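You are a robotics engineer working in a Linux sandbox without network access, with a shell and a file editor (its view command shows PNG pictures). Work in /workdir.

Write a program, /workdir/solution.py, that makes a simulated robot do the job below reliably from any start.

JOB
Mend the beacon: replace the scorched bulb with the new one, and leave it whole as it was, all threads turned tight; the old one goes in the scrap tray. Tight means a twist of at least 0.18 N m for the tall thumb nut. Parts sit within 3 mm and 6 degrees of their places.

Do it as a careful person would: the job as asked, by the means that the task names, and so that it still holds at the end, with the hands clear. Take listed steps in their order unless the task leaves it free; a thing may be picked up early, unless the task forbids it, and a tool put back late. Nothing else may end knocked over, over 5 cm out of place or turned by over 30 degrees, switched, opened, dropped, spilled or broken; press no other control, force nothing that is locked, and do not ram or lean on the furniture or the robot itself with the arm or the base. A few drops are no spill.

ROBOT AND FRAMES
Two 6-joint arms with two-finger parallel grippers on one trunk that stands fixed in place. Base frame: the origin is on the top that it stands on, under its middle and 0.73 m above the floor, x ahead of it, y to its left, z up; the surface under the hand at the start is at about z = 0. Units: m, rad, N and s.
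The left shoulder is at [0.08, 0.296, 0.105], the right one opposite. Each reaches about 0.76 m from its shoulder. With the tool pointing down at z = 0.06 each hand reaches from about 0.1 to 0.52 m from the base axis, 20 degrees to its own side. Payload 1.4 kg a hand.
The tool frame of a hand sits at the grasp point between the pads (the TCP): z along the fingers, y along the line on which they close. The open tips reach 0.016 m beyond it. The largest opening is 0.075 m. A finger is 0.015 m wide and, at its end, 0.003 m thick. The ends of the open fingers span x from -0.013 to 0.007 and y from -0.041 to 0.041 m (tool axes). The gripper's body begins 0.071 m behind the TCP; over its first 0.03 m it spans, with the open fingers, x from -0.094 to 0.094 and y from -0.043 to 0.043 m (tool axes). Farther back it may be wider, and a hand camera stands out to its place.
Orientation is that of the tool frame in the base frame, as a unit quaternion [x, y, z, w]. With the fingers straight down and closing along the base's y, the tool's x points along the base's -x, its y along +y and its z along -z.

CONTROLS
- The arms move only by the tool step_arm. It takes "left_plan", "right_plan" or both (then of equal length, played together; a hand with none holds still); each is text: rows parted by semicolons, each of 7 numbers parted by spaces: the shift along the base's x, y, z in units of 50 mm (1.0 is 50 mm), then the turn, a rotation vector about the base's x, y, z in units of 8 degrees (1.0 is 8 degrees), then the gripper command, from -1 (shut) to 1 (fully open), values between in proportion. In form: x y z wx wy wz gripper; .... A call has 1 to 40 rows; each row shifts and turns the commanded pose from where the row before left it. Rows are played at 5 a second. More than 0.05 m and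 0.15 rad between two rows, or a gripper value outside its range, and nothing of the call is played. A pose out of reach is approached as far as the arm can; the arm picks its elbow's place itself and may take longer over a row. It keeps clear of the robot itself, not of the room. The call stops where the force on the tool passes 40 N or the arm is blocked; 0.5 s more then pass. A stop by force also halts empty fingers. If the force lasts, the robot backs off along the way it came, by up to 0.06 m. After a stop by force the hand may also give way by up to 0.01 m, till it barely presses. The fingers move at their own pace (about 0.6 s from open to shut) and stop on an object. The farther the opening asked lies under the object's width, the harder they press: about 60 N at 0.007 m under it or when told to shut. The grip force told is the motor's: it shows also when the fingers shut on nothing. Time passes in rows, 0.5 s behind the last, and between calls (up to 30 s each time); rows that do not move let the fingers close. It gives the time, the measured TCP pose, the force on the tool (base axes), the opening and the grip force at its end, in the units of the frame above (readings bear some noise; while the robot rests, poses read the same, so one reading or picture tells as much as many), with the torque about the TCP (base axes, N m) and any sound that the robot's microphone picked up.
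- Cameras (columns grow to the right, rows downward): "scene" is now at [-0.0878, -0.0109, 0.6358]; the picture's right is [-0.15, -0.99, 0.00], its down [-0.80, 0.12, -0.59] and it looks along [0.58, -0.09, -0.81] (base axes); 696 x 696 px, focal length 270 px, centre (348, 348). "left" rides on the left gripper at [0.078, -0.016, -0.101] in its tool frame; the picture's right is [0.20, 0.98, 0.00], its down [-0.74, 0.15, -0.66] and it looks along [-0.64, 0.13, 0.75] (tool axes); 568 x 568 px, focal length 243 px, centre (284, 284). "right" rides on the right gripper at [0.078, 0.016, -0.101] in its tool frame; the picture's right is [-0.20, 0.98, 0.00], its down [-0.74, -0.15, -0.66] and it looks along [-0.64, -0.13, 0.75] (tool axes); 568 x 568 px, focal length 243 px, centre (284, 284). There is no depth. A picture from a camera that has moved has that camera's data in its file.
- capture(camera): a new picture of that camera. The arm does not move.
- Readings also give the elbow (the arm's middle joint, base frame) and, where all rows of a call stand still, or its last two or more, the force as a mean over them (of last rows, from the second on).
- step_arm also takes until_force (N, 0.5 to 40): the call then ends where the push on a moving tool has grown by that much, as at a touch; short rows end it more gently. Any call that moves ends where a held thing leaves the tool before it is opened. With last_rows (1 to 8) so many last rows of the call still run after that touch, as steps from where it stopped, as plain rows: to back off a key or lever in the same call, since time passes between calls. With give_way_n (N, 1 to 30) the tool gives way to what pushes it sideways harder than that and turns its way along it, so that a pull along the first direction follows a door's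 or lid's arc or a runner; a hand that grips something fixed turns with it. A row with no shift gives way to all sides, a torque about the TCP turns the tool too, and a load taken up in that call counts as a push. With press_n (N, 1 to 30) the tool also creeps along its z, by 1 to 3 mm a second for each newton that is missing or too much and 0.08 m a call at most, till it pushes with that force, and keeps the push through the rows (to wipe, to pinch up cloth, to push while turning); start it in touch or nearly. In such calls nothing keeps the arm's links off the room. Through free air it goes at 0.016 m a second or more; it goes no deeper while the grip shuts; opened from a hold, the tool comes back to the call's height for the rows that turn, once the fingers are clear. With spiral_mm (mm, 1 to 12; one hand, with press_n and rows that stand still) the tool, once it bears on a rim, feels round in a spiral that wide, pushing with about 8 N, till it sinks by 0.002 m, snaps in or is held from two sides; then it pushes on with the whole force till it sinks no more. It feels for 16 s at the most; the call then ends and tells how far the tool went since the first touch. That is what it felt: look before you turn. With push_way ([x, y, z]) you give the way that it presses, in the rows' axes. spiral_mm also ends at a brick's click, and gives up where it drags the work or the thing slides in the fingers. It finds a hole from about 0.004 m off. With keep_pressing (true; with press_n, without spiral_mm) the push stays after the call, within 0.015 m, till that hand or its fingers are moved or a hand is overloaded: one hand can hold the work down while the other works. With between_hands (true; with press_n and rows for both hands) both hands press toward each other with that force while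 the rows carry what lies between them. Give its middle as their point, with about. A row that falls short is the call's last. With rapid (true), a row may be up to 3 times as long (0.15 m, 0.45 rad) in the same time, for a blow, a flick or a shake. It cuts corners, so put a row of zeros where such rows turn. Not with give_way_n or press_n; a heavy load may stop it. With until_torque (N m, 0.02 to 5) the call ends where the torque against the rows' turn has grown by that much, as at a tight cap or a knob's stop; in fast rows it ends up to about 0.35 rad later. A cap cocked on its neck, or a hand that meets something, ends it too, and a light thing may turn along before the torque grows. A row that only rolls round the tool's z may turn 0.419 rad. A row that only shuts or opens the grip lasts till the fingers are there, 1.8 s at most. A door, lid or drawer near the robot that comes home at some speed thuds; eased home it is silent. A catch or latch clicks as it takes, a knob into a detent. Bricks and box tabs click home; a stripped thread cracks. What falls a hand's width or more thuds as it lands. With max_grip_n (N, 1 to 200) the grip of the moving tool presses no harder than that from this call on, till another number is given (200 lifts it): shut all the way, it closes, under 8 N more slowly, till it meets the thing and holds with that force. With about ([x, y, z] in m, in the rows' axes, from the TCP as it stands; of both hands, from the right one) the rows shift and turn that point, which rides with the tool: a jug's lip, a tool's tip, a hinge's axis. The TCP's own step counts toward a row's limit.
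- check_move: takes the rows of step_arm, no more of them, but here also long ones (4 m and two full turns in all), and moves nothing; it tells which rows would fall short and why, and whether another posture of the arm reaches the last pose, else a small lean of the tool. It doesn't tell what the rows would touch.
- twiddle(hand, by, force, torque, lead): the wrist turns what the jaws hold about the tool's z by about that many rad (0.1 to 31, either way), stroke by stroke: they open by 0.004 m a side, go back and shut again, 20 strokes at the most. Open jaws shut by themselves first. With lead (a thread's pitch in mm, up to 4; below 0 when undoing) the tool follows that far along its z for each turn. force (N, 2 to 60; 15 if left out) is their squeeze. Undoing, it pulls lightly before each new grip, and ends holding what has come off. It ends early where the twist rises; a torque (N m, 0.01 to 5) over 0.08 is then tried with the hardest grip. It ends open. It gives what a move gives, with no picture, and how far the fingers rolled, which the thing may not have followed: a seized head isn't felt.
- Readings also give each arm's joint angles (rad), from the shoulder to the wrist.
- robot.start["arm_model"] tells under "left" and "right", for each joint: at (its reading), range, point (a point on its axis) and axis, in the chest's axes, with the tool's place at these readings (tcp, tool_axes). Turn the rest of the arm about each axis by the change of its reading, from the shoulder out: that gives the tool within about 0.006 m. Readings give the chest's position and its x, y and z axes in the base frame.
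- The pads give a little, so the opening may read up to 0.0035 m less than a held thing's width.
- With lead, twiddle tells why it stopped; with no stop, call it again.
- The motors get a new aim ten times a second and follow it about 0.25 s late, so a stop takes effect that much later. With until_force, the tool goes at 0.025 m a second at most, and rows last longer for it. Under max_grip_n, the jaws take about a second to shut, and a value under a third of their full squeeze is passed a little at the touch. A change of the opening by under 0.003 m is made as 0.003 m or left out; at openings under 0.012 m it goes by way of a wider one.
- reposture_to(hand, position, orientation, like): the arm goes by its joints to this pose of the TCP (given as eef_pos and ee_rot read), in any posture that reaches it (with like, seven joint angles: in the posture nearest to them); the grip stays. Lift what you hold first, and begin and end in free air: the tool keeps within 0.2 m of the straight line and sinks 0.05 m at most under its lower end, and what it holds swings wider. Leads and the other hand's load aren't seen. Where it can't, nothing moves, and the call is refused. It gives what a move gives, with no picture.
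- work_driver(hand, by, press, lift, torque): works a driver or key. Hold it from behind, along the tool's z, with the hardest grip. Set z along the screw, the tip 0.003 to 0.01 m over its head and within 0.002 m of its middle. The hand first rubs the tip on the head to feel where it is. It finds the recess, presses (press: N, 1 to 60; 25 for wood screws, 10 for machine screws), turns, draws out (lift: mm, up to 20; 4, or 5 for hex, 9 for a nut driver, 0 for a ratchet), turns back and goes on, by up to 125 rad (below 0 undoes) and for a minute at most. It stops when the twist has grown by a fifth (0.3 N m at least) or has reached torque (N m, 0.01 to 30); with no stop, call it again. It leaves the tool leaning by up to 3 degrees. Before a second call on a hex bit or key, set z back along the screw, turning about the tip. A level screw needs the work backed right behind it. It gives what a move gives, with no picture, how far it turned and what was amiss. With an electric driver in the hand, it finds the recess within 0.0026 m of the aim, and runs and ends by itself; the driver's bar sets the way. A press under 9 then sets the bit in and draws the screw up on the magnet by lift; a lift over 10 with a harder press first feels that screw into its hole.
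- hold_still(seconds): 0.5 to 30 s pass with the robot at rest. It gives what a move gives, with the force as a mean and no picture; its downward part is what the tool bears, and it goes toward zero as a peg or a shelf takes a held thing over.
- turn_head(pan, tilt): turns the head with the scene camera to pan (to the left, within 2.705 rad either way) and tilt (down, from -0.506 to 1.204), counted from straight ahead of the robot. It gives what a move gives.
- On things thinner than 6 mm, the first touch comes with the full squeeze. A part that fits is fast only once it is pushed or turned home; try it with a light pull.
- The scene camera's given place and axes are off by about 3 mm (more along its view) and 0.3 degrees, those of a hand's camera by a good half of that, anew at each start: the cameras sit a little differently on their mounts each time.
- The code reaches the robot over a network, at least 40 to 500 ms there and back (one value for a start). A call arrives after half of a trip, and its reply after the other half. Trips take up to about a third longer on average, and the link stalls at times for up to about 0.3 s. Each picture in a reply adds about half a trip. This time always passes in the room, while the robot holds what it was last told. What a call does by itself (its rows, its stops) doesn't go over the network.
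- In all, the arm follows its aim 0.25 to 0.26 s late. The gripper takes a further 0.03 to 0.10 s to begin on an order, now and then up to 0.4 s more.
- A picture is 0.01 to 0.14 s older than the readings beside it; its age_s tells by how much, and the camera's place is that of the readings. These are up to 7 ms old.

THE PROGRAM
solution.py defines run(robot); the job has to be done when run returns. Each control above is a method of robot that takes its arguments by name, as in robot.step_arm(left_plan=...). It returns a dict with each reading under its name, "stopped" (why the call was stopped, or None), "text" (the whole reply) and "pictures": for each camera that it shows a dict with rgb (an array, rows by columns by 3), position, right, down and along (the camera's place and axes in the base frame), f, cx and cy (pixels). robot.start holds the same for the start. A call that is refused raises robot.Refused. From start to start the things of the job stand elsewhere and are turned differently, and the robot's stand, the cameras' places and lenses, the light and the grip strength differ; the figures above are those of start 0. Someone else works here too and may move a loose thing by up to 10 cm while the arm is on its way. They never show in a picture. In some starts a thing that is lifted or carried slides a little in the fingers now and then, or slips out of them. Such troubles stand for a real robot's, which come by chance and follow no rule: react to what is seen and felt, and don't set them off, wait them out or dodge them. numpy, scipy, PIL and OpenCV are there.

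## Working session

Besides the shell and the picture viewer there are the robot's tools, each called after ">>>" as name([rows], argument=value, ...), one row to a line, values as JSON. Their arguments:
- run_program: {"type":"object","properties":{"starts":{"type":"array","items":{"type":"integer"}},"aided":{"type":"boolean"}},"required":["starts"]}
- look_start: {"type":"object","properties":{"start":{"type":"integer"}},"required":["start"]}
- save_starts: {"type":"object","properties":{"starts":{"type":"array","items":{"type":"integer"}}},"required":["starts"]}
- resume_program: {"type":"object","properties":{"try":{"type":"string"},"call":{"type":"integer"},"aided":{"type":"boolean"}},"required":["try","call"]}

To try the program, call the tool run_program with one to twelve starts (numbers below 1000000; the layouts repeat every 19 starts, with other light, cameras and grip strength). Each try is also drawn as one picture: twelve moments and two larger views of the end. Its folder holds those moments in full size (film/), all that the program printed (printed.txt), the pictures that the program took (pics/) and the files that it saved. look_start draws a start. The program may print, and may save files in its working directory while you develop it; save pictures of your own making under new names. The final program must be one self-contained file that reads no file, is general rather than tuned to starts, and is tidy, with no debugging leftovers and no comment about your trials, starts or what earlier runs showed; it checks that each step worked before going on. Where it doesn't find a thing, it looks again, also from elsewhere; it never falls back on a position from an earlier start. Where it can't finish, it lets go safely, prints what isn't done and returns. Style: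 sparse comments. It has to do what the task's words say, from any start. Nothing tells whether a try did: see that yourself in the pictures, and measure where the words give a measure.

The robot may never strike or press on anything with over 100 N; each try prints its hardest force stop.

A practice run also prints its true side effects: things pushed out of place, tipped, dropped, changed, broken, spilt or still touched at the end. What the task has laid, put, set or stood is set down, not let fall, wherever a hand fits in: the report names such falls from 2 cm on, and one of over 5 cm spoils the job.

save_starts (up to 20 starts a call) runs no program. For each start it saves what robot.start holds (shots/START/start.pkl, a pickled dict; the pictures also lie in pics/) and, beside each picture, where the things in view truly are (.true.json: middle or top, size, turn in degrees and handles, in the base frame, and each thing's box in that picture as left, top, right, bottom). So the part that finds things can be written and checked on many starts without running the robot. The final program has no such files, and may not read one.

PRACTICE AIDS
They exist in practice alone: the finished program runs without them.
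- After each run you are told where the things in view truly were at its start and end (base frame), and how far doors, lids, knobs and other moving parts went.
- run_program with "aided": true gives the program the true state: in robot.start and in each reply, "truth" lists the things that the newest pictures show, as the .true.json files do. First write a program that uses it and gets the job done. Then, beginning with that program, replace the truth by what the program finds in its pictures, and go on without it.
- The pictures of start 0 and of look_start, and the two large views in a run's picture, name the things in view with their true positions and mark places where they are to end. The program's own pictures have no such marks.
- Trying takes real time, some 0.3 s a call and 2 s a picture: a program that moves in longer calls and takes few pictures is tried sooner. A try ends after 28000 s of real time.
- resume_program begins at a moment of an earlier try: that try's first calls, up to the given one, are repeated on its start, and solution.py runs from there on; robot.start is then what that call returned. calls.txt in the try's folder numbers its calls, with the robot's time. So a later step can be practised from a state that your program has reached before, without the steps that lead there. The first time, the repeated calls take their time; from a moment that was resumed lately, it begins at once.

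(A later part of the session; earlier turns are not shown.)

```bash
cd /workdir && cat src/g_eyes.py src/h_plan.py
```

```text
# ---------------------------------------------------------------- finding things

TWISTS = about('z', np.radians(np.arange(-30, 31, 2)))


class Eyes:
    """Finds the things in the pictures and keeps the room up to date."""

    def __init__(self, room):
        self.room, self.rig, self.cal = room, room.rig, room.cal

    def beacon_shape(self, but=None):
        return BASE + [s for p in self.room.parts if p.place == 'seat' and p is not but
                       for s in moved(p.shape, inv(self.cal.beacon()) @ p.pose, p.untouched)]

    def loose_solids(self, but=None):
        room = self.room
        solids = [s for p in room.parts if p is not but and p.place not in ('seat', 'lost') for s in moved(p.shape, p.pose)]
        return solids + (moved(LEAFLET, room.leaflet) if room.leaflet is not None else [])

    def screens(self, part):
        """What may hide the part; its own seat does not count."""
        near = part.place in ('seat', 'perch', 'hand')
        shape = self.beacon_shape(part)
        return self.loose_solids(part) + moved(shape[len(BASE):] if near else shape, self.cal.beacon())

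    def look(self, name, busy=None, learn_mount=False):
        """A picture, placed by the beacon where that shows; busy is a part whose place is in doubt."""
        room, view = self.room, self.rig.look(name)
        self.latest = view
        if learn_mount:
            self.cal.see_fingers(view, self.rig.width(name))
        for p in room.parts:
            if p.place == 'hand':
                p.pose = self.rig.tool(p.hand) @ inv(p.grip)
        others = self.loose_solids() + (moved(busy.shape, busy.pose) if busy and busy.place == 'seat' else [])
        before = self.cal.beacon()
        view.placed = self.cal.see_beacon(view, self.beacon_shape(busy), others).ok
        for p in room.parts:
            if p.place in ('seat', 'perch'):
                p.pose = self.cal.beacon() @ inv(before) @ p.pose
        if view.placed and name != 'scene':
            self.rig.nudge[name] = gap(self.cal.tool(name, view.q), view.T @ inv(self.cal.mount(name)))
        return view

    def robot_mask(self, view):
        mask = view.blind.copy()
        for hand in HANDS:
            T, points = self.cal.arm(hand, self.rig.q(hand))
            balls = [(p, 0.06) for p in link_dots(points)] + [(p, 0.03) for p in carry(T, hand_dots(hand, FULL)[::3, :3])]
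            for p, r in balls if hand != view.name else []:
                depth = carry(inv(view.T), p)[2]
                if depth > r:
                    cv2.circle(mask, tuple(view.pixel(p).astype(int).tolist()), int(view.f * r / depth), 1, -1)
        return mask

    def in_reach(self, P):
        return (P[..., 0] > 0.02) & (np.min([norm(P[..., :2] - c.foot, axis=-1) for c in self.rig.chain.values()], 0) < 0.56)

    def on_table(self, view, shape, T, shift=0.004, turn=0.05, others=()):
        return Fit([view], shape, T, spread(shift, shift, 0.001, 0.004, 0.004, turn), others)

    def find_beacon(self, view):
        parts = self.room.parts[:-1]
        rough = BASE[:1] + [s for p in parts[:2] + parts[3:4] for s in moved(p.shape[:1], p.seat)]
        found = [(0, None)]
        for uv in peaks(view.F[..., 2] - np.median(view.F[..., 2]), 3, 16, 0.2):
            p = view.ground(uv, 0.06)
            if self.in_reach(p):
                yaws = heading(p) + np.linspace(-np.pi, 0, 24, endpoint=False)
                found += hunt(view, rough, [flat(*p[:2], yaw) for yaw in yaws], 0.015, blur=1.3)[:1]
        support, T = max(found, key=lambda f: f[0])
        if support < 0.3:
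            return False
        self.cal.x[:3] = *T[:2, 3], heading(T[:, 0])
        for p in parts:
            p.pose = self.room.seat(p)
        placed = self.cal.see_beacon(view, self.beacon_shape()).ok
        for p in parts:
            p.pose = self.room.seat(p)
        return placed

    def find_tray(self, view):
        yellow = view.F[..., 1] - view.F[..., 2]
        found = [(0, None)]
        for uv in peaks(np.clip(yellow - np.median(yellow), 0, 0.8), 8, 4, 0.3):
            p = view.ground(uv, 0.015)
            if self.in_reach(p):
                found += hunt(view, TRAY, [flat(*p[:2], yaw) for yaw in np.arange(24) * np.pi / 24], 0.03)[:1]
        support, T = max(found, key=lambda f: f[0])
        if support > 0.55:
            T = self.on_table(view, TRAY, T).T
            self.room.tray = flat(*T[:2, 3], heading(T[:, 0]))
        return support > 0.55

    def refind_tray(self, view):
        others = self.loose_solids() + moved(self.beacon_shape(), self.cal.beacon())
        turned = self.room.tray @ about('z', np.linspace(-0.2, 0.2, 7))
        support, T = hunt(view, TRAY, turned, 0.02, others, 1.5)[0]
        fit = self.on_table(view, TRAY, T, others=others)
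        found = support > 0.6 and fit.share > 0.35
        if found:
            self.room.tray = flat(*fit.T[:2, 3], heading(fit.T[:, 0]))
        return found

    def find_leaflet(self, view):
        view.blind = self.robot_mask(view)
        B = self.cal.beacon()
        guesses = [B @ flat(0, 0.19, yaw) for yaw in np.radians(np.arange(-33, 34, 3))]
        found = hunt(view, LEAFLET, guesses, 0.24, blur=2.0, plane=B[:3, :2].T * [[1], [0.6]])[:5]
        fit = max((self.on_table(view, LEAFLET, T, 0.006, 0.03) for _, T in found), key=lambda f: f.merit)
        if fit.count > 80 and fit.share > 0.6:
            self.room.leaflet = flat(*fit.T[:2, 3], heading(fit.T[:, 0]))
        return self.room.leaflet is not None

    def floor(self, p):
        room = self.room
        if BASE_BULK[0].at(self.cal.beacon()).distance(np.r_[p[:2], 0.01]) < 0:
            return TOP
        return TRAY_FLOOR if room.tray is not None and TRAY_BULK[0].at(room.tray).distance(np.r_[p[:2], 0.002]) < 0 else 0.0

    def classify(self, part):
        """Name the place of a part from its pose."""
        off = inv(self.room.seat(part)) @ part.pose
        if norm(off[:2, 3]) < 0.012 and off[2, 3] > -0.008 and lean(off) < 0.6:
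            part.place = 'perch'
        else:
            part.place = 'tray' if self.floor(part.centre()) == TRAY_FLOOR else 'table'

    def sightings(self, part, view):
        """Likely poses of a part, from the patches of a view that nothing known accounts for."""
        room = self.room
        scale = view.f / min(norm(view.ground(view.c * (1, 0.7)) - view.T[:3, 3]), 0.8)
        table = cv2.medianBlur(np.ascontiguousarray(view.rgb), min(2 * int(0.055 * scale) + 1, 151)) + 12.0
        odd = np.log((cv2.GaussianBlur(view.rgb.astype(np.float32), (0, 0), 1.0) + 12) / table)
        odd = np.dstack([odd.mean(2), odd[..., 0] - odd[..., 2], odd[..., 0] - odd[..., 1]])
        kind = part.shape[0].kind
        odd = np.clip(odd[..., 0] if kind == 'bulb' else strength(KINDS.index(kind), odd), 0, 0.4)
        mask = self.robot_mask(view)
        for lump in room.furniture() + [b.at(p.pose) for p in room.lying_about(part) for b in p.bulk]:
            Pc = carry(inv(view.T), lump.dots())
            if (Pc[:, 2] > 0.02).sum() > 3:
                cover(mask, view.flatten(Pc[Pc[:, 2] > 0.02]), 3)
        ground = view.ground(np.dstack(np.meshgrid(*map(np.arange, mask.shape[::-1]))), 0.01)
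        mask |= ~self.in_reach(ground) | (np.min([b.distance(ground) for b in room.bounds], 0) < 0)
        odd, found = odd * (mask == 0), []

        def likely(P):
            away = 0 * P[..., 0] if part.pose is None else norm(P[..., :2] - part.centre()[:2], axis=-1)
            return np.interp(away, (0.12, 0.3), (1, 0.5))

        for uv in peaks(odd * likely(ground), 0.006 * scale, 6, 0.03):
            rests = part.rests(view.ground(uv, 0.012)[:2], np.pi / 8)
            support, T = hunt(view, part.shape, rests, 0.006 + 0.6 * part.radius)[0]
            patch = np.zeros_like(mask)
            cover(patch, view.pixel(carry(T, part.shape[0].V)), 0)
            support *= min(1, odd[patch > 0].sum() / (0.12 * patch.sum() + 1))
            found += [(support * likely(T[:3, 3]), T)] if support > 0.25 else []
        return [T for _, T in sorted(found, key=lambda f: -f[0])[:3]]

    def on_furniture(self, part, view, point):
        """Likely poses of a part on the beacon or in the tray, whose top is at that point."""
        fits = [self.recognise(part, view, [raised(self.room.seat(part), dz) for dz in (0, 0.005, 0.01)], 0.006),
                self.recognise(part, view, part.rests(point[:2], np.pi / 8, point[2]), 0.075)]
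        return [f.T for f in sorted(fits, key=lambda f: -f.merit) if f.share > SEEN]

    @staticmethod
    def lying_doubt(part, T, shift, tilt):
        return doubt(T, pose(part.centre(T)), np.diag([shift, shift, 0.0008 + 0.02 * tilt, tilt, tilt, 0.08]))

    @staticmethod
    def match(part, view, T, S, others):
        """Fit a part near T. A round part keeps its turn, though the new bulb's chips are followed round."""
        shape, start = part.shape, T
        if part.turned:
            S = S.copy()
            S[5], S[:, 5], S[5, 5] = 0, 0, 1e-8
        if shape[0].kind == 'bulb':
            shape, start, S[5, 5] = shape + CHIPS, T @ about('z', np.radians(10) * speckle(view, T).argmax()), 0.02
        fit = Fit([view], shape, start, S, others, reaches=(3, 2, 2))
        if shape[0].kind == 'bulb':
            fit.share = max(fit.share, 0.8 * speckle(view, fit.T).max())
        if part.turned:
            fit.T = fit.T @ about('z', heading((inv(fit.T) @ T)[:, 0]))
        return fit

    def recognise(self, part, view, guesses, span):
        """The best fit among guessed poses that may be off by span."""
        others = self.screens(part)
        fits = [self.match(part, view, T, self.lying_doubt(part, T, 0.002, 0.03), others)
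                for _, T in hunt(view, part.shape, guesses, span, others)[:4]]
        return max(fits, key=lambda f: f.merit)

    def refind(self, part, view):
        """Measure a part that ought to be where it was left; False if it is not about there."""
        T = part.pose
        near = self.match(part, view, T, self.lying_doubt(part, T, 0.0015, 0.01), self.screens(part))
        floor = self.floor(part.centre())
        wide = self.recognise(part, view, [T] + list(part.rests(part.centre()[:2], floor=floor)), 0.03)
        fit = wide if wide.merit > 1.25 * max(near.merit, 0) + 4 else near
        self.last = near, wide, fit
        if fit.share < SEEN:
            return False
        part.found_at(fit.T)
        return True

    def in_hand(self, part, view):
        """Measure how the part sits between the fingers; returns whether it has slid since it was taken."""
        tool = view.T @ inv(self.cal.mount(view.name))
        T, others = tool @ inv(part.taken), self.screens(part)
        pinch = pose(carry(T, part.pinched(part.taken)[0]), tool[:3, :3])

        def fitted(T, shift, turn):
            S = doubt(T, pinch, np.diag([shift, 0.0004, shift, 0.006, turn, max(turn, 0.015)]))
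            return self.match(part, view, T, S, others)

        def best(guesses):
            return [G for _, G in hunt(view, part.shape, guesses, 0.014, others, plane=tool[:3, ::2].T)[:2]]

        swings = pinch @ about('y', np.radians(np.arange(-40, 41, 4))) @ inv(pinch)
        starts = [T] + best(swings @ T)
        if not part.turned:
            starts += best(T @ TWISTS) + best(starts[1] @ TWISTS)
            starts += best(swings @ starts[3])
        near, wide = fitted(T, 0.0008, 0.006), max((fitted(G, 0.0016, 0.04) for G in starts), key=lambda f: f.merit)
        d = gap(T, wide.T)
        slid = wide.share > SEEN and wide.merit > 1.2 * max(near.merit, 0) + 5 and norm(d[:3]) + max(part.radius, 0.02) * norm(d[3:]) > 0.002
        fit = wide if slid else near
        self.last = near, wide, fit
        if fit.share > SEEN:
            part.grip, part.pose = inv(fit.T) @ tool, fit.T
        if slid:
            part.taken = part.grip
        return slid

    def seated(self, part, view, height=0.0):
        """Measure a part that ought to sit on its seat: its pose relative to that, or None if it does not show."""
        seat = self.room.seat(part)
        T = raised(seat @ about('z', heading((inv(seat) @ part.pose)[:, 0])), height)
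        S = spread(0.0007, 0.0007, 0.001, 0.008, 0.008, 0.015)
        amiss = [raised(T, dz) for dz in np.arange(0.004, part.mouth + 0.003 - height, 0.0025)]
        if part.radius > 0.015:
            for turn in about('z', np.arange(0, 2 * np.pi, np.pi / 4 if part.turned else np.pi)):
                edge = turn @ pose((part.radius, 0, 0))
                amiss.append(T @ edge @ about('y', part.mouth / 1.8 / part.radius) @ inv(edge))
        others = self.screens(part)
        for dz in () if part.turned else (0, part.mouth):
            amiss += [G for _, G in hunt(view, part.shape, raised(T, dz) @ TWISTS, 0.003, others)[:2]]
        near, *fits = (self.match(part, view, G, S, others) for G in [T] + amiss)
        wide = max(fits, key=lambda f: f.merit)
        fit = wide if wide.merit > 1.1 * max(near.merit, 0) + 4 else near
        self.last = near, wide, fit
        return inv(T) @ fit.T if fit.share > SEEN else None

# ---------------------------------------------------------------- choosing hands, grips and places

RISE = 0.045
TOP_TILTS = np.array([0, 0.12, -0.12, 0.25, -0.25, 0.4])
SIDE_TILTS = np.radians([54, 58, 62, 68, 78, 90, 102, 115, 130, 146, 156, 168, -168, -156, -146, -115, -102, -90, -78, -65])
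STANDING_TILT = np.radians(58)


class Planner:
    """Goals: 'seat', 'tray', and on the table 'stand', 'lie' (ready to be stood up) and 'between' (for both hands)."""

    def __init__(self, room):
        self.room, self.cal, self.chain = room, room.cal, room.rig.chain

    @staticmethod
    def opening(part, grip):
        return min(FULL, part.pinched(grip)[1] + 0.014)

    @staticmethod
    def rise(part, at_seat):
        return max(part.clear + 0.012, 0.026) if at_seat else RISE

    @staticmethod
    def overhang(tools, floor=0.0):
        """How far these tool poses have to rise for the fingertips to clear the floor."""
        return np.maximum(floor + 0.003 - carry(tools, hand_dots('left', 0.04)[:, :3])[..., 2].min(-1), 0)

    def reach_cost(self, hand, part, tools, opening, rise, give=0.004):
        lift = np.minimum(self.overhang(tools), give)
        stages = [raised(tools, lift + dz) for dz in (0, rise / 3, rise)]
        return self.room.cost(hand, stages, hand_dots(hand, opening), self.room.lumps(hand, part)) + 300 * lift

    def grips(self, part):
        """Tool poses in the part's frame that come from above, with their kinds and costs."""
        down = heading(-part.pose[2, :3])
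        if part.upright():
            kind, yaw = grid(np.arange(len(TOP_TILTS)), np.arange(36) * np.pi / 18)
            grips, cost = part.held_at(yaw, part.tilt + TOP_TILTS[kind]), 1.2 * np.abs(TOP_TILTS[kind])
            cost = cost + 0.05 * np.abs(wrap(yaw - part.taken_from))
        else:
            kind, yaw = grid(np.arange(len(SIDE_TILTS)), down + np.arange(24) * np.pi / 12)
            grips, cost = part.held_at(yaw, SIDE_TILTS[kind]), np.zeros(len(kind))
            if part.width < 0.03 and part.turned:
                tilt, side, skew, aside = grid(np.arange(-0.7, 0.71, 0.14), (-1, 1), (0, -0.17, 0.17), (0.002, 0.006))
                grips = np.vstack([grips, part.held_by_ends(down, tilt, side, skew, aside)])
                kind, cost = np.r_[kind, -np.ones(len(tilt), int)], np.r_[cost, 1.5 + 2 * np.abs(skew) + 80 * aside]
        tools = part.pose @ grips
        lift = self.overhang(tools, carry(part.pose, part.V)[:, 2].min())
        ok = (tools[:, 2, 2] < -0.65) & (np.abs(tools[:, 2, 1]) < 0.3) & (lift < 0.005)
        cost = cost + 2 * np.abs(tools[:, 2, 1]) + 300 * lift
        grips = inv(part.pose) @ raised(tools, lift)
        return grips[ok], (kind if part.turned else np.arange(len(kind)))[ok], cost[ok]

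    def taking(self, part, goal):
        """The best (hand, grip) with which the part can be both taken and brought to the goal, or None."""
        grips, kinds, costs = self.grips(part)
        options, known, best = [], {}, (np.inf, None)
        for hand in HANDS:
            cost = costs.copy()
            for opening in {self.opening(part, g) for g in grips}:
                k = np.array([self.opening(part, g) == opening for g in grips])
                cost[k] += self.reach_cost(hand, part, part.pose @ grips[k], opening,
                                           self.rise(part, part.place in ('seat', 'perch')))
            options += [(cost[i], hand, i) for i in np.flatnonzero(np.isfinite(cost))]
        for cost, hand, i in sorted(options):
            if cost > best[0] or (best[1] and len(known) > (80 if goal == 'seat' else 7)):
                break
            if (hand, kinds[i]) not in known:
                known[hand, kinds[i]] = self.placing(hand, part, part.squeezed(grips[i]), goal)[0]
            if cost + known[hand, kinds[i]] < best[0]:
                best = cost + known[hand, kinds[i]], (hand, grips[i])
        return best[1]

    def seating(self, hand, part, grip):
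        """As placing; a part that fits only one way round needs room to spare, since it may turn in the grip."""
        opening, rise = self.opening(part, grip), self.rise(part, True)
        yaws = np.arange(0, 2 * np.pi, np.pi / 18 if part.turned else np.pi)
        poses = self.room.seat(part) @ about('z', yaws)
        cost = self.reach_cost(hand, part, poses @ grip, opening, rise)
        cost += (0.05 if part.threaded else 0.6 if part.turned else 9) * np.minimum(np.abs(wrap(yaws)), 1)
        if part.threaded:
            cost += self.reach_cost(hand, part, poses @ about('z', -0.8) @ grip, opening, 0.006)
        for turn in () if part.turned or np.isinf(cost.min()) else (-0.22, 0.22):
            cost += 0.4 * np.minimum(self.reach_cost(hand, part, poses @ about('z', turn) @ grip, opening, rise), 7)
        return cost.min(), poses[cost.argmin()]

    def placing(self, hand, part, grip, goal):
        """The best (cost, pose of the part) at the goal for this grip."""
        if goal == 'seat':
            return self.seating(hand, part, grip)
        opening = self.opening(part, grip)
        tilts = np.radians(np.arange(-36, 61, 4))
        wanted = {'lie': [np.pi / 2], 'tray': part.leans[:2], 'rest': part.leans}.get(goal, [0])
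        off = np.abs(lean(facing(0, tilts) @ inv(grip))[:, None] - wanted).min(1)
        tilt_cost = 5 * off + 0.3 * np.abs(tilts)
        few = [i for i in np.argsort(tilt_cost) if off[i] < {'lie': 0.6, 'rest': np.pi}.get(goal, 0.23)]
        few = few[:12 if goal == 'rest' else 6 if off.min() > 0.1 or part.pose[2, 2] < -0.7 else 4]
        spots, spot_cost = self.spots(hand, part, goal)
        others = self.room.lumps(hand, part)
        bulk = np.vstack([b.dots() for b in part.bulk])
        best = np.inf, None
        for first in range(0, len(spots) if few else 0, 10):
            s, t, turn = grid(np.arange(first, min(first + 10, len(spots))), few, np.linspace(-1.8, 1.8, 9))
            R = facing(heading(spots[s] - self.chain[hand].foot) + turn, tilts[t]) @ inv(grip)
            poses = part.laid(pose(R=R[:, :3, :3]), spots[s], TRAY_FLOOR if goal == 'tray' else 0.0)
            cost = spot_cost[s] + tilt_cost[t] + 0.05 * np.abs(turn)
            cost += self.reach_cost(hand, part, poses @ grip, opening, RISE, 0.016 if goal == 'rest' else 0.004)
            k = np.flatnonzero(np.isfinite(cost))
            if goal != 'tray' and len(k):
                room_left = np.min([b.distance(carry(poses[k], bulk)).min(1) for b in others], 0)
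                cost[k] += np.where(room_left > 0.018, 2 * np.maximum(1 - room_left / 0.05, 0) ** 2, np.inf)
            if goal == 'lie' and len(k):
                lying = part.laid(about('z', heading(poses[k, :3, 2])) @ about('y', np.pi / 2), spots[s[k]])
                tools = lying @ part.held_at(0.0, STANDING_TILT)
                cost[k] += np.min([self.reach_cost(h, part, tools, part.width + 0.014, RISE) for h in HANDS], 0)
            if cost.min() < best[0]:
                best = cost.min(), poses[cost.argmin()]
            if best[1] is not None and (best[0] < 1.5 or first >= 20):
                break
        return best

    def spots(self, hand, part, goal):
        """Free places for a part, the handiest first, with their costs."""
        room = self.room
        if goal == 'tray':
            xy = np.transpose(grid((0, -0.02, 0.02), (0, -0.008, 0.008), 0))
            return carry(room.tray, xy)[:, :2], 15 * norm(xy, axis=1)
        P = np.transpose(grid(np.arange(0.1, 0.5, 0.02), np.arange(-0.44, 0.45, 0.02), 0.005))
        free = np.min([b.distance(P) for b in room.lumps(hand, part)], 0) - min(part.radius, 0.04)
        out = np.array([norm(P[:, :2] - self.chain[h].foot, axis=1) for h in (HANDS if goal == 'between' else [hand])])
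        ideal = 0.29 if part.upright() else 0.33
        cost = (3 * np.maximum(1 - free / 0.06, 0) ** 2 + 1.5 * norm(P[:, :2] - self.cal.beacon()[:2, 3], axis=1)
                + 40 * ((out - ideal) ** 2).max(0))
        k = np.flatnonzero((free > 0.02) & (out.min(0) > 0.17) & (out.max(0) < 0.43))
        chosen = []
        for i in k[np.argsort(cost[k])]:
            if all(norm(P[i] - P[j]) > 0.025 for j in chosen) and len(chosen) < 60:
                chosen.append(i)
        return P[chosen, :2], cost[chosen]

    def sweep(self, nut):
        """The hand, tilt and widest range of headings for turning a nut."""
        best = 0, None
        for hand, tilt in [(h, t) for t in (0, 0.12, 0.25) for h in HANDS]:
            yaws = heading(nut.pose[:2, 3] - self.chain[hand].foot) + np.arange(-2.1, 2.1, 0.04)
            tools = pose(self.room.seat(nut)[:3, 3]) @ nut.held_at(yaws, tilt)
            cost = self.room.cost(hand, [tools, raised(tools, 0.012), raised(tools, 0.03)],
                                  hand_dots(hand, nut.width + 0.012), self.room.lumps(hand, nut), least=0.006, wanted=0.012)
            for run in np.split(np.arange(len(yaws)), np.flatnonzero(np.isinf(cost))):
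                run = run[np.isfinite(cost[run])]
                while len(run) > 66:
                    run = run[1:] if cost[run[0]] > cost[run[-1]] else run[:-1]
                worth = len(run) / (1 + cost[run].mean() + 6 * tilt) if len(run) > 10 else 0
                if worth > best[0]:
                    best = worth, (hand, tilt, yaws[run[0]], yaws[run[-1]])
        return best[1]

    def vantage(self, hand, point, away, turn, tilt, clear=0.02):
        """(cost, tool pose) for a look at a point, as near as may be to the given distance, turn and tilt."""
        d, a, t = grid((0, 0.03, -0.025, 0.06, 0.1), np.arange(-1.8, 1.81, 0.3), (0, 0.15, 0.3, 0.5, 0.7))
        R = facing(heading(point[:2] - self.chain[hand].foot) + a, t)
        tools = shifted(R, point - (away + d)[:, None] * R[:, :3, 2])
        cost = self.room.cost(hand, [tools], hand_dots(hand, FULL), self.room.lumps(hand), clear, 1.3 * clear)
        cost += 15 * np.abs(d) + np.abs(a - turn) + 1.5 * np.abs(t - tilt)
        return cost.min(), tools[cost.argmin()]
```

```bash
cd /workdir && sed -n 1,330p src/i_job.py
```

```text
# ---------------------------------------------------------------- the job

PECKS = [(0, 0)] + [(r * np.cos(a), r * np.sin(a)) for r, start in ((0.0013, 0), (0.0024, 0.6))
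                    for a in start + np.arange(5) * 0.8 * np.pi]
TURN = 2 * np.pi
TIGHT = 0.38


class Job:
    def __init__(self, robot):
        self.rig = Rig(robot)
        self.room = Room(self.rig)
        self.eyes, self.plan, self.cal = Eyes(self.room), Planner(self.room), self.rig.cal
        *self.nuts, self.guard, self.lens, self.diffuser, self.old, self.new = self.room.parts
        self.new.place = 'lost'
        self.active, self.calibrated, self.misses = None, set(), []

    # ---- moving about

    def held(self):
        return next((p for p in self.room.parts if p.place == 'hand'), None)

    @contextlib.contextmanager
    def venture(self, hand, *poses):
        """Tool poses at which something goes wrong are shunned from then on."""
        try:
            yield
        except Setback:
            self.room.shunned += [(hand, T) for T in poses]
            raise

    def drive(self, hand, goal, clear):
        """Move an arm to joint readings by a clear way."""
        rig, part = self.rig, self.held()
        if rig.chain[hand].margin(goal) < 0:
            raise Setback('the %s hand cannot reach that far' % hand)
        dots = hand_dots(hand, rig.width(hand), [b.at(inv(part.grip)) for b in part.bulk] if part else ())
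        for _ in range(2):
            rows = rig.rows(hand, self.room.route(hand, rig.q(hand), goal, dots, self.room.lumps(hand), clear))
            rig.play(hand, rows + rows[-1:])
            miss = gap(rig.reading(hand), rig.chain[hand].forward(goal)[0])
            if norm(miss[:3]) < 0.009 and norm(miss[3:]) < 0.04:
                return
            rig.anchor(hand)
        if norm(miss[:3]) > 0.02 or norm(miss[3:]) > 0.09:
            raise Setback('the %s hand fell short' % hand)

    def travel(self, hand, T=None, clear=0.022):
        """Go to a tool pose, or home, while the other arm waits at home."""
        rig = self.rig
        if self.active not in (None, hand):
            self.travel(self.active)
        self.active, rig.lead[hand] = hand, np.zeros(6)
        if T is None or norm(gap(rig.tool(hand), T) * (1, 1, 1, 0.1, 0.1, 0.1)) > 0.06:
            rig.nudge[hand] = np.zeros(6)
        if T is None:
            self.drive(hand, self.room.home[hand], clear)
            self.active = None
        else:
            with self.venture(hand, T):
                self.drive(hand, self.cal.joints(hand, shifted(T, -rig.nudge[hand])), clear)

    def stow(self):
        if self.active:
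            self.travel(self.active)

    def permit(self, hand, *poses):
        """Make sure that the robot will go to these tool poses."""
        with self.venture(hand, *poses):
            if not self.rig.allowed(hand, [self.rig.joints(hand, T) for T in poses]):
                raise Setback('the %s arm would come too near the robot' % hand)

    def back_off(self):
        """After a setback: keep hold of what is still held, else open, and rise."""
        rig, hand, part = self.rig, self.active, self.held()
        if hand is None:
            return
        if part and not self.holds(part):
            part.place, part.pose = 'lost', rig.tool(hand) @ inv(part.grip)
        if not self.held():
            rig.relax(hand)
            rig.jaws(hand, min(FULL, max(rig.opening[hand], rig.width(hand) + 0.01)))
        T = rig.tool(hand)
        high = [dz for dz in (0.065, 0.05, 0.035, 0.02, 0.01) if T[2, 3] + dz < 0.15
                and rig.chain[hand].margin(self.cal.joints(hand, raised(T, dz))) > 0.02]
        if high:
            rig.glide(hand, raised(T, high[0]), 0.008)
        rig.anchor(hand)

    def persist(self, step, what, setbacks):
        """Repeat a step until it says that it is done, bearing with so many setbacks."""
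        for _ in range(3 * setbacks):
            try:
                if step():
                    return
            except (Setback, self.rig.robot.Refused) as setback:
                print('%s: %s' % (what, setback))
                try:
                    self.back_off()
                except (Setback, self.rig.robot.Refused):
                    self.rig.anchor(self.active)
                setbacks -= 1
                if not setbacks:
                    break
        raise Trouble('could not ' + what)

    # ---- looking

    def survey(self):
        rig, eyes, room = self.rig, self.eyes, self.room
        for hand in HANDS:
            rig.anchor(hand)
            rig.play(hand, rig.rows(hand, [room.home[hand]]))
        wanted = [eyes.find_beacon, eyes.find_tray, eyes.find_leaflet]
        for pan, tilt in [(None, None), (0, 1.0), (0.5, 1.0), (-0.5, 1.0), (0, 0.7)]:
            if pan is not None:
                rig.call('turn_head', pan=pan, tilt=tilt)
            view = rig.look('scene')
            while wanted and wanted[0](view):
                wanted.pop(0)
            if not wanted:
                room.fence()
                return
        raise Trouble('could not find the beacon, the tray and the leaflet')

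    def calibrate(self, hand):
        """Learn an arm's errors from some looks at the beacon."""
        rig, good = self.rig, 0
        centre = carry(self.cal.beacon(), 0.04 * UP)
        if hand in self.calibrated:
            return
        rig.jaws(hand, FULL)
        for away, turn, tilt in [(0.17, 0, 0.5), (0.13, -0.9, 0.15), (0.12, 0.9, 0.15), (0.11, 0, 0.7),
                                 (0.14, 0.5, 0.3), (0.14, -0.5, 0.3), (0.2, 0, 0.7)]:
            clear = 0.02 if good > 1 else 0.032
            cost, T = self.plan.vantage(hand, centre, away, turn, tilt, clear)
            if np.isinf(cost):
                continue
            self.travel(hand, T, clear + 0.005)
            good += self.eyes.look(hand, learn_mount=good < 2).placed
            if good > 3:
                self.calibrated.add(hand)
                return
        raise Setback('the %s camera does not make out the beacon' % hand)

    def peer(self, point, turn=0.0, away=0.085, busy=None):
        """A close picture of a point, from the hand that is best placed."""
        options = {h: self.plan.vantage(h, point, away, turn, 0.15) for h in HANDS}
        hand = min(HANDS, key=lambda h: options[h][0] - 0.5 * (h == self.active) - 0.3 * (h in self.calibrated))
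        if np.isinf(options[hand][0]):
            return None
        self.calibrate(hand)
        self.travel(hand, options[hand][1])
        return self.eyes.look(hand, busy)

    def confirm(self, part, T):
        """Look closely at where a lost part seems to be, from two sides."""
        eyes, p = self.eyes, part.centre(T)
        for turn, span in ((0.5, 0.022), (-0.6, 0.008)):
            view = self.peer(p, turn)
            if view is None:
                return False
            fit = eyes.recognise(part, view, [T] + list(part.rests(p[:2], floor=eyes.floor(p))), span)
            if fit.all_round < 0.32 or fit.merit < 14:
                return False
            T, p = fit.T, part.centre(fit.T)
        part.found_at(T)
        eyes.classify(part)
        return True

    def clues(self, part):
        """Poses that a lost part may have: on what it may have fallen onto, as the head sees, then as the hands see."""
        eyes, B = self.eyes, self.cal.beacon()
        last = carry(B, (0, -0.08, 0)) if part.pose is None else part.centre() * (1, 1, 0)
        tops = [] if part.untouched or part.left_alone else [carry(B, TOP * UP), carry(self.room.tray, TRAY_FLOOR * UP)]
        places = [carry(B, (x, y, 0)) for x, y in ((0, -0.1), (0.16, 0), (-0.16, 0), (0, 0.1), (0.1, -0.2), (-0.1, -0.2))]

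        def looks(points):
            for point in points:
                view = self.peer(point, away=0.12 if point[2] else 0.17)
                if view is not None:
                    yield from eyes.on_furniture(part, view, point) if point[2] else eyes.sightings(part, view)

        yield from looks([p for p in tops if abs(p[2] - eyes.floor(last)) < 0.001])
        self.stow()
        yield from eyes.sightings(part, eyes.look('scene'))
        yield from looks([last] + sorted(places + tops, key=lambda p: norm(p - last)))

    def search(self, part):
        """Find a lost part, passing over places where taking it has failed twice."""
        tried = [p for p in self.misses if sum(norm(p - q) < 0.015 for q in self.misses) > 1]
        for T in self.clues(part):
            if all(norm(part.centre(T) - p) > 0.015 for p in tried):
                if self.confirm(part, T):
                    return
                tried.append(part.centre(T))
        part.left_alone, self.misses = False, []
        raise Setback('the %s is not to be seen' % part.name)

    def miss(self, part, why):
        """The setback for a part that was not where or how it seemed to be."""
        if part.place != 'seat':
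            part.place = 'lost'
            self.misses.append(part.centre())
        return Setback(why)

    # ---- taking and putting down

    def approach(self, hand, part, grip, opening, rise):
        """Bring the open fingers round a part."""
        rig = self.rig
        self.calibrate(hand)
        for _ in range(3):
            self.travel(hand, raised(part.pose @ grip, rise))
            rig.jaws(hand, opening)
            view, before = self.eyes.look(hand, part), part.pose
            if part.place == 'seat':
                if part.threaded and not part.untouched:
                    self.check_seat(part, view, self.height(part))
                break
            if not self.eyes.refind(part, view):
                raise self.miss(part, 'the %s is no longer there' % part.name)
            self.eyes.classify(part)
            cost = self.plan.reach_cost(hand, part, (part.pose @ grip)[None], opening, rise)[0]
            if lean(inv(before) @ part.pose) > 0.2 or np.isinf(cost):
                raise Setback('the %s has moved' % part.name)
            if norm(part.centre() - part.centre(before)) < 0.008:
                break
        T, part.left_alone = part.pose @ grip, False
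        self.permit(hand, T)
        with self.venture(hand, T):
            rig.creep(hand, raised(T, rise))
            if rig.creep(hand, T, pace=0.005) > 0.005:
                raise Setback('the fingers met something at the %s' % part.name)

    def grasp(self, hand, part, grip):
        rig = self.rig
        width = rig.jaws(hand, 0.0, part.force)
        widest = part.pinched(grip)[1] if part.upright() else max(part.pinched(grip)[1], 2 * part.radius)
        if not part.pinched(grip)[1] - 0.005 < width < widest + 0.003:
            self.room.shunned.append((hand, part.pose @ grip))
            raise self.miss(part, 'the grip on the %s reads %.4f m' % (part.name, width))
        part.hold(hand, inv(part.pose) @ rig.tool(hand))
        part.taken_from = heading(grip[:3, 2] - grip[:3, 0])

    def lift(self, hand, part):
        rig, T = self.rig, self.rig.tool(hand)
        was, part.place, part.untouched = part.place, 'hand', False
        top = raised(T, self.plan.rise(part, was in ('seat', 'perch')))
        if was not in ('seat', 'perch'):
            return rig.glide(hand, top, 0.01)
        rig.creep(hand, top, pace=0.004)
        for pull in (8, 16):
            if rig.tool(hand)[2, 3] < top[2, 3] - 0.008:
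                rig.creep(hand, top, -pull)
        if rig.tool(hand)[2, 3] < top[2, 3] - 0.008:
            part.place = 'seat'
            raise Setback('the %s does not come off' % part.name)

    def take(self, part, goals):
        """Pick a part up for the first of the goals that can be reached; returns that goal."""
        for goal in goals:
            choice = self.plan.taking(part, goal)
            if choice:
                hand, grip = choice
                self.approach(hand, part, grip, self.plan.opening(part, grip),
                              self.plan.rise(part, part.place in ('seat', 'perch')))
                self.grasp(hand, part, grip)
                self.lift(hand, part)
                return goal
        self.room.shunned.clear()
        raise self.miss(part, 'no hand can take the %s' % part.name)

    def holds(self, part):
        return self.rig.width(part.hand) > 0.35 * part.width

    def feel(self, part):
        """Check by width and by sight how a part sits in the hand; returns whether it has slid."""
        if not self.holds(part):
            raise Setback('the %s has slipped out' % part.name)
        return self.eyes.in_hand(part, self.eyes.look(part.hand))

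    def tray_stays(self, hand):
        """Look for the tray under the hand, else from the head; returns whether it is where it was."""
        before = self.room.tray
        if not self.eyes.refind_tray(self.eyes.latest):
            self.travel(hand)
            self.active = hand
            self.eyes.find_tray(self.eyes.look('scene'))
            return False
        return norm(gap(before, self.room.tray)[:3]) < 0.012

    def bear(self, part, goal):
        """Carry a part to above its goal, minding that it may slide; returns the goal pose."""
        for _ in range(4):
            cost, G = self.plan.placing(part.hand, part, part.grip, goal)
            if np.isinf(cost):
                self.room.shunned += [(part.hand, self.room.seat(part) @ part.grip)] if goal == 'seat' else []
                break
            self.travel(part.hand, raised(G @ part.grip, self.plan.rise(part, goal == 'seat')))
            if not self.feel(part) and (goal != 'tray' or self.tray_stays(part.hand)):
                self.permit(part.hand, G @ part.grip)
                return G
        raise Setback('no good way to put down the %s' % part.name)

    def release(self, part, place, T, rise):
        rig, hand = self.rig, part.hand
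        if not self.holds(part):
            raise Setback('the %s has slipped out' % part.name)
        rig.relax(hand)
        part.place, part.pose = place, T
        rig.jaws(hand, self.plan.opening(part, part.grip))
        rig.glide(hand, raised(rig.tool(hand), rise), 0.01)
        return self.eyes.look(hand, part)

    def set_down(self, part, goal):
        rig, hand = self.rig, part.hand
        G = self.bear(part, goal)
        floor = TRAY_FLOOR if goal == 'tray' else 0.0
        G = part.laid(pose(R=G[:3, :3]), part.centre(G)[:2], floor)
        T = raised(G @ part.grip, self.plan.overhang(G @ part.grip, floor - 0.003))
        rig.glide(hand, raised(T, 0.012), 0.012)
        if rig.creep(hand, T, 2.5) > 0.008:
            raise Setback('something is under the %s' % part.name)
        view = self.release(part, 'table', part.settled(rig.tool(hand) @ inv(part.grip), floor), RISE)
        if not self.eyes.refind(part, view):
            part.place = 'lost'
            raise Setback('the %s did not stay where it was put' % part.name)
        self.eyes.classify(part)
        part.left_alone = True
```

```bash
cd /workdir && sed -n 331,600p src/i_job.py; cat src/z_run.py; cat build.py
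```

```text
    def fit_on(self, part):
        """Lower a part onto its seat, trying round about while it meets the rim."""
        rig, hand = self.rig, part.hand
        G = inv(self.cal.beacon()) @ self.bear(part, 'seat')
        stop = THREAD if part.threaded else 0.0

        def tool(height, aside=(0, 0)):
            return shifted(self.cal.beacon() @ G, (*aside, height)) @ part.grip

        def line_up(height, within):
            for _ in range(3):
                rig.settle(hand, tool(height), within, 2)
                self.feel(part)
                if norm(gap(rig.tool(hand), tool(height))[:2]) < 1.3 * within:
                    break

        def goes_in(aside):
            if part.mouth - stop > 0.007:
                rig.creep(hand, tool(part.mouth - 0.006, aside), 2, 0.002)
                if rig.tool(hand)[2, 3] > tool(part.mouth - 0.003)[2, 3]:
                    return False
            rig.creep(hand, tool(stop, aside), 2.5, 0.002)
            return rig.tool(hand)[2, 3] < tool(stop + 0.0024)[2, 3]

        if part.clear > part.mouth + 0.005:
            rig.settle(hand, tool(part.clear + 0.005), 0.001, 2)
            rig.creep(hand, tool(part.mouth + 0.004), pace=0.005)
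        for k, aside in enumerate(PECKS):
            if k % 3 == 0:
                line_up(part.mouth + 0.004, 0.0008 if part.threaded else 0.0005)
            if goes_in(aside):
                break
            rig.creep(hand, tool(part.mouth + 0.004, PECKS[(k + 1) % len(PECKS)]))
        else:
            rig.creep(hand, tool(part.clear + 0.012), pace=0.005)
            raise Setback('the %s does not go onto its seat' % part.name)
        if part is self.new:
            self.push_home(part)
        if part.threaded:
            self.start_thread(part)
        view = self.release(part, 'seat', raised(self.cal.beacon() @ G, stop), min(RISE, self.plan.rise(part, True)))
        self.check_seat(part, view, stop)

    def check_seat(self, part, view, height=0.0):
        """Make sure by sight that a part is on its seat; returns how far it is off."""
        off = self.eyes.seated(part, view, height)
        for turn in () if part.threaded else (0.6, -0.6):
            if off is None:
                view = self.peer(part.centre(), turn, 0.1, part) or view
                off = self.eyes.seated(part, view, height)
        if off is None:
            part.place = 'lost'
            raise Setback('the %s is not on its seat' % part.name)
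        askew = lean(off) > 0.05 or abs(heading(off[:, 0])) > 0.06 or norm(off[:2, 3]) > 0.003
        if not part.threaded and (askew or off[2, 3] > 0.003):
            part.place, part.pose = 'perch', part.pose @ off
            raise Setback('the %s does not sit right' % part.name)
        return off

    def push_home(self, bulb):
        rig, hand = self.rig, bulb.hand
        q, rig.heard = rig.q(hand), ''
        for force in (10, 14, 17, 20, 23, 26, 29, 32):
            rows = rig.rows(hand, [rig.pushing(hand, q, force)], 0.004)
            if rig.play(hand, rows + rows[-1:], may_stop=True) or 'snap' in rig.heard:
                break
        rig.play(hand, rig.rows(hand, [q], 0.005))
        if 'snap' not in rig.heard:
            raise Setback('the bulb did not snap in')

    def bring(self, part, goal):
        """Get a part to stand on the 'table', or into the 'tray', or onto its 'seat'."""
        def step():
            if part.place == 'lost':
                self.search(part)
            if part.place == goal and (goal != 'table' or part.upright() or part is not self.new):
                return True
            if part.place == 'hand':
                can_stand = np.isfinite(self.plan.placing(part.hand, part, part.grip, 'stand')[0])
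                return self.set_down(part, 'stand' if can_stand else 'rest')
            if part.threaded and part.place == 'seat':
                self.unscrew(part)
                return self.set_down(part, 'stand')
            if goal == 'tray':
                goals = ['tray', 'between', 'lie']
            elif part.upright():
                goals = ['seat', 'between'] if goal == 'seat' else ['stand']
            else:
                goals = ['stand', 'lie']
            reached = self.take(part, goals)
            return self.fit_on(part) if reached == 'seat' else self.set_down(part, reached)

        self.misses = []
        self.persist(step, 'bring the %s to the %s' % (part.name, goal), 16)

    # ---- the nuts

    def round_nut(self, nut, tilt, yaws, height):
        return raised(pose(self.room.seat(nut)[:3, 3]) @ nut.held_at(yaws, tilt), height)

    def height(self, nut):
        return nut.pose[2, 3] - nut.seat[2, 3]

    def wind(self, nut, angle):
        nut.pose = raised(self.room.seat(nut), np.clip(self.height(nut) + angle / TURN * PITCH, 0, THREAD))
        nut.untouched = False

    def reach_nut(self, nut, undo):
        choice = self.plan.sweep(nut)
        if not choice:
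            raise Setback('no hand has room to turn the nut')
        hand, tilt, low, high = choice
        start, end = (low, high) if undo else (high, low)
        self.approach(hand, nut, inv(nut.pose) @ self.round_nut(nut, tilt, start, self.height(nut)), nut.width + 0.012, 0.03)
        self.permit(hand, *self.round_nut(nut, tilt, np.linspace(start, end, 6), self.height(nut)))
        return hand, tilt, start, end

    def arc(self, hand, nut, tilt, a, b, opening, start=None, swing=0.28):
        yaws = np.linspace(a, b, 2 + int(abs(b - a) / swing / 0.95))[1:]
        qs = self.rig.joints(hand, self.round_nut(nut, tilt, yaws, self.height(nut)))
        rows = self.rig.rows(hand, qs, swing=swing, start=start, opening=opening)
        return rows + rows[-1:]

    def strokes(self, nut, sweep, angle, bite):
        """Turn a nut by about that angle in whole strokes; begins open at the sweep's start, ends shut at its end."""
        rig, (hand, tilt, start, end) = self.rig, sweep
        wide, shut, rows = nut.width + 0.012, nut.width - bite, [(rig.aim[hand], nut.width + 0.012)]
        for k in range(max(1, int(round(angle / abs(end - start))))):
            if k:
                rows += [(rows[-1][0], wide)] + self.arc(hand, nut, tilt, end, start, wide, rows[-1][0])
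            self.wind(nut, end - start)
            rows += [(rows[-1][0], shut)] + self.arc(hand, nut, tilt, start, end, shut, rows[-1][0])
        rig.play(hand, rows[1:], rapid=True, max_grip_n=200)
        if abs(rig.width(hand) - nut.width) > 0.004:
            raise Setback('the fingers lost the nut')

    def return_stroke(self, nut, sweep):
        rig, (hand, tilt, start, end) = self.rig, sweep
        wide = nut.width + 0.012
        rig.play(hand, [(rig.aim[hand], wide)] + self.arc(hand, nut, tilt, end, start, wide), rapid=True)

    def unscrew(self, nut):
        """Undo a nut until a light pull brings it off; ends with it in the hand."""
        rig, sweep = self.rig, self.reach_nut(nut, True)
        hand = sweep[0]
        for angle in [(THREAD - self.height(nut)) / PITCH * TURN + 1.5] + [2.5] * 12:
            self.strokes(nut, sweep, angle, 0.005)
            aim, T = rig.aim[hand], rig.tool(hand)
            rig.glide(hand, raised(T, 0.01), 0.004)
            if rig.tool(hand)[2, 3] > T[2, 3] + 0.004:
                nut.pose = raised(self.room.seat(nut), THREAD)
                nut.hold(hand, inv(nut.pose) @ T)
                nut.place = 'hand'
                rig.jaws(hand, 0.0, nut.force)
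                return rig.glide(hand, raised(T, 0.026), 0.008)
            rig.play(hand, [(aim, rig.opening[hand])] * 2)
            self.return_stroke(nut, sweep)
        raise Setback('the nut does not come off')

    def start_thread(self, nut):
        rig, hand = self.rig, nut.hand
        axis = pose(self.room.seat(nut)[:3, 3])
        qs = rig.joints(hand, axis @ about('z', np.linspace(0, -0.8, 8)[1:]) @ inv(axis) @ rig.tool(hand))
        rig.play(hand, rig.rows(hand, [rig.pushing(hand, q, 2) for q in qs]))

    def tighten(self, nut):
        """Run a nut down with a light grip, then turn it firmly until the twist is there."""
        rig, sweep = self.rig, self.reach_nut(nut, False)
        hand, tilt, start, end = sweep
        free = self.height(nut) / PITCH * TURN - 2 * (start - end)
        if free > 0:
            self.strokes(nut, sweep, free, 0.003)
            self.return_stroke(nut, sweep)
        for _ in range(int(4 * TURN / (start - end))):
            rig.jaws(hand, nut.width - 0.007)
            yaw = start
            while yaw > end + 0.05 and abs(rig.twist(hand)) < TIGHT:
                to = end if abs(rig.twist(hand)) < 0.17 and yaw == start else max(end, yaw - 0.12)
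                if rig.play(hand, self.arc(hand, nut, tilt, yaw, to, rig.opening[hand], swing=0.13), True,
                            **({'until_torque': 0.2} if yaw - to > 0.13 else {})):
                    to = min(start - 0.01, start + wrap(heading(np.cross(rig.tool(hand)[:3, 1], UP)) - start))
                self.wind(nut, to - yaw)
                yaw = to
            nut.twist = abs(rig.twist(hand))
            rig.relax(hand)
            if nut.twist >= TIGHT:
                break
            self.return_stroke(nut, (hand, tilt, start, yaw))
        rig.jaws(hand, nut.width + 0.012)
        rig.glide(hand, raised(rig.tool(hand), 0.03), 0.01)
        return self.check_seat(nut, self.eyes.look(hand, nut))[2, 3] < 0.003 and nut.twist >= TIGHT

    def fasten(self, nut):
        def step():
            self.bring(nut, 'seat')
            if self.tighten(nut):
                nut.pose = self.room.seat(nut)
                return True
            print('the nut is not down tight; taking it off to start again')
            self.bring(nut, 'table')

        self.persist(step, 'tighten the nut', 4)

    # ---- the whole

    def steps(self):
        covers = [self.guard, self.lens, self.diffuser]
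        yield 'find the things', self.survey
        yield 'stand the new bulb up', lambda: self.bring(self.new, 'table')
        for part in self.nuts + covers:
            yield 'take off the ' + part.name, lambda part=part: self.bring(part, 'table')
        yield 'put the scorched bulb in the tray', lambda: self.bring(self.old, 'tray')
        for part in [self.new] + covers[::-1]:
            yield 'fit the ' + part.name, lambda part=part: self.bring(part, 'seat')
        for nut in self.nuts[::-1]:
            yield 'fit and tighten a thumb nut', lambda nut=nut: self.fasten(nut)
        yield 'withdraw the hands', lambda: self.persist(lambda: not self.stow(), 'withdraw the hands', 3)

    def give_up(self):
        def step():
            if self.held():
                self.set_down(self.held(), 'rest')
            self.stow()
            return True

        try:
            self.persist(step, 'let go', 3)
        except Trouble as trouble:
            print(trouble)


def run(robot):
    job = Job(robot)
    steps = list(job.steps())
    for i, (name, step) in enumerate(steps):
        try:
            step()
        except (Trouble, Setback, robot.Refused) as trouble:
            job.give_up()
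            print('Stopped: %s. Not done: %s.' % (trouble, ', '.join(name for name, _ in steps[i:])))
            return
    print('The beacon is mended.')
import glob,sys
s=''.join(open(f).read() for f in sorted(glob.glob('/workdir/src/[a-z]_*.py')))
if len(sys.argv)>1:
    o=dict(a.split('=') for a in sys.argv[2:])
    s+=open('/workdir/hook.py').read()+'\nRESUME=%r\nLAST=%r\n'%((o['try'],int(o['call'])) if 'try' in o else None,int(o['last']) if 'last' in o else None)
    if 'extra' in o: s+=open(o['extra']).read()
open('/workdir/solution.py','w').write(s);compile(s,'solution.py','exec')
```

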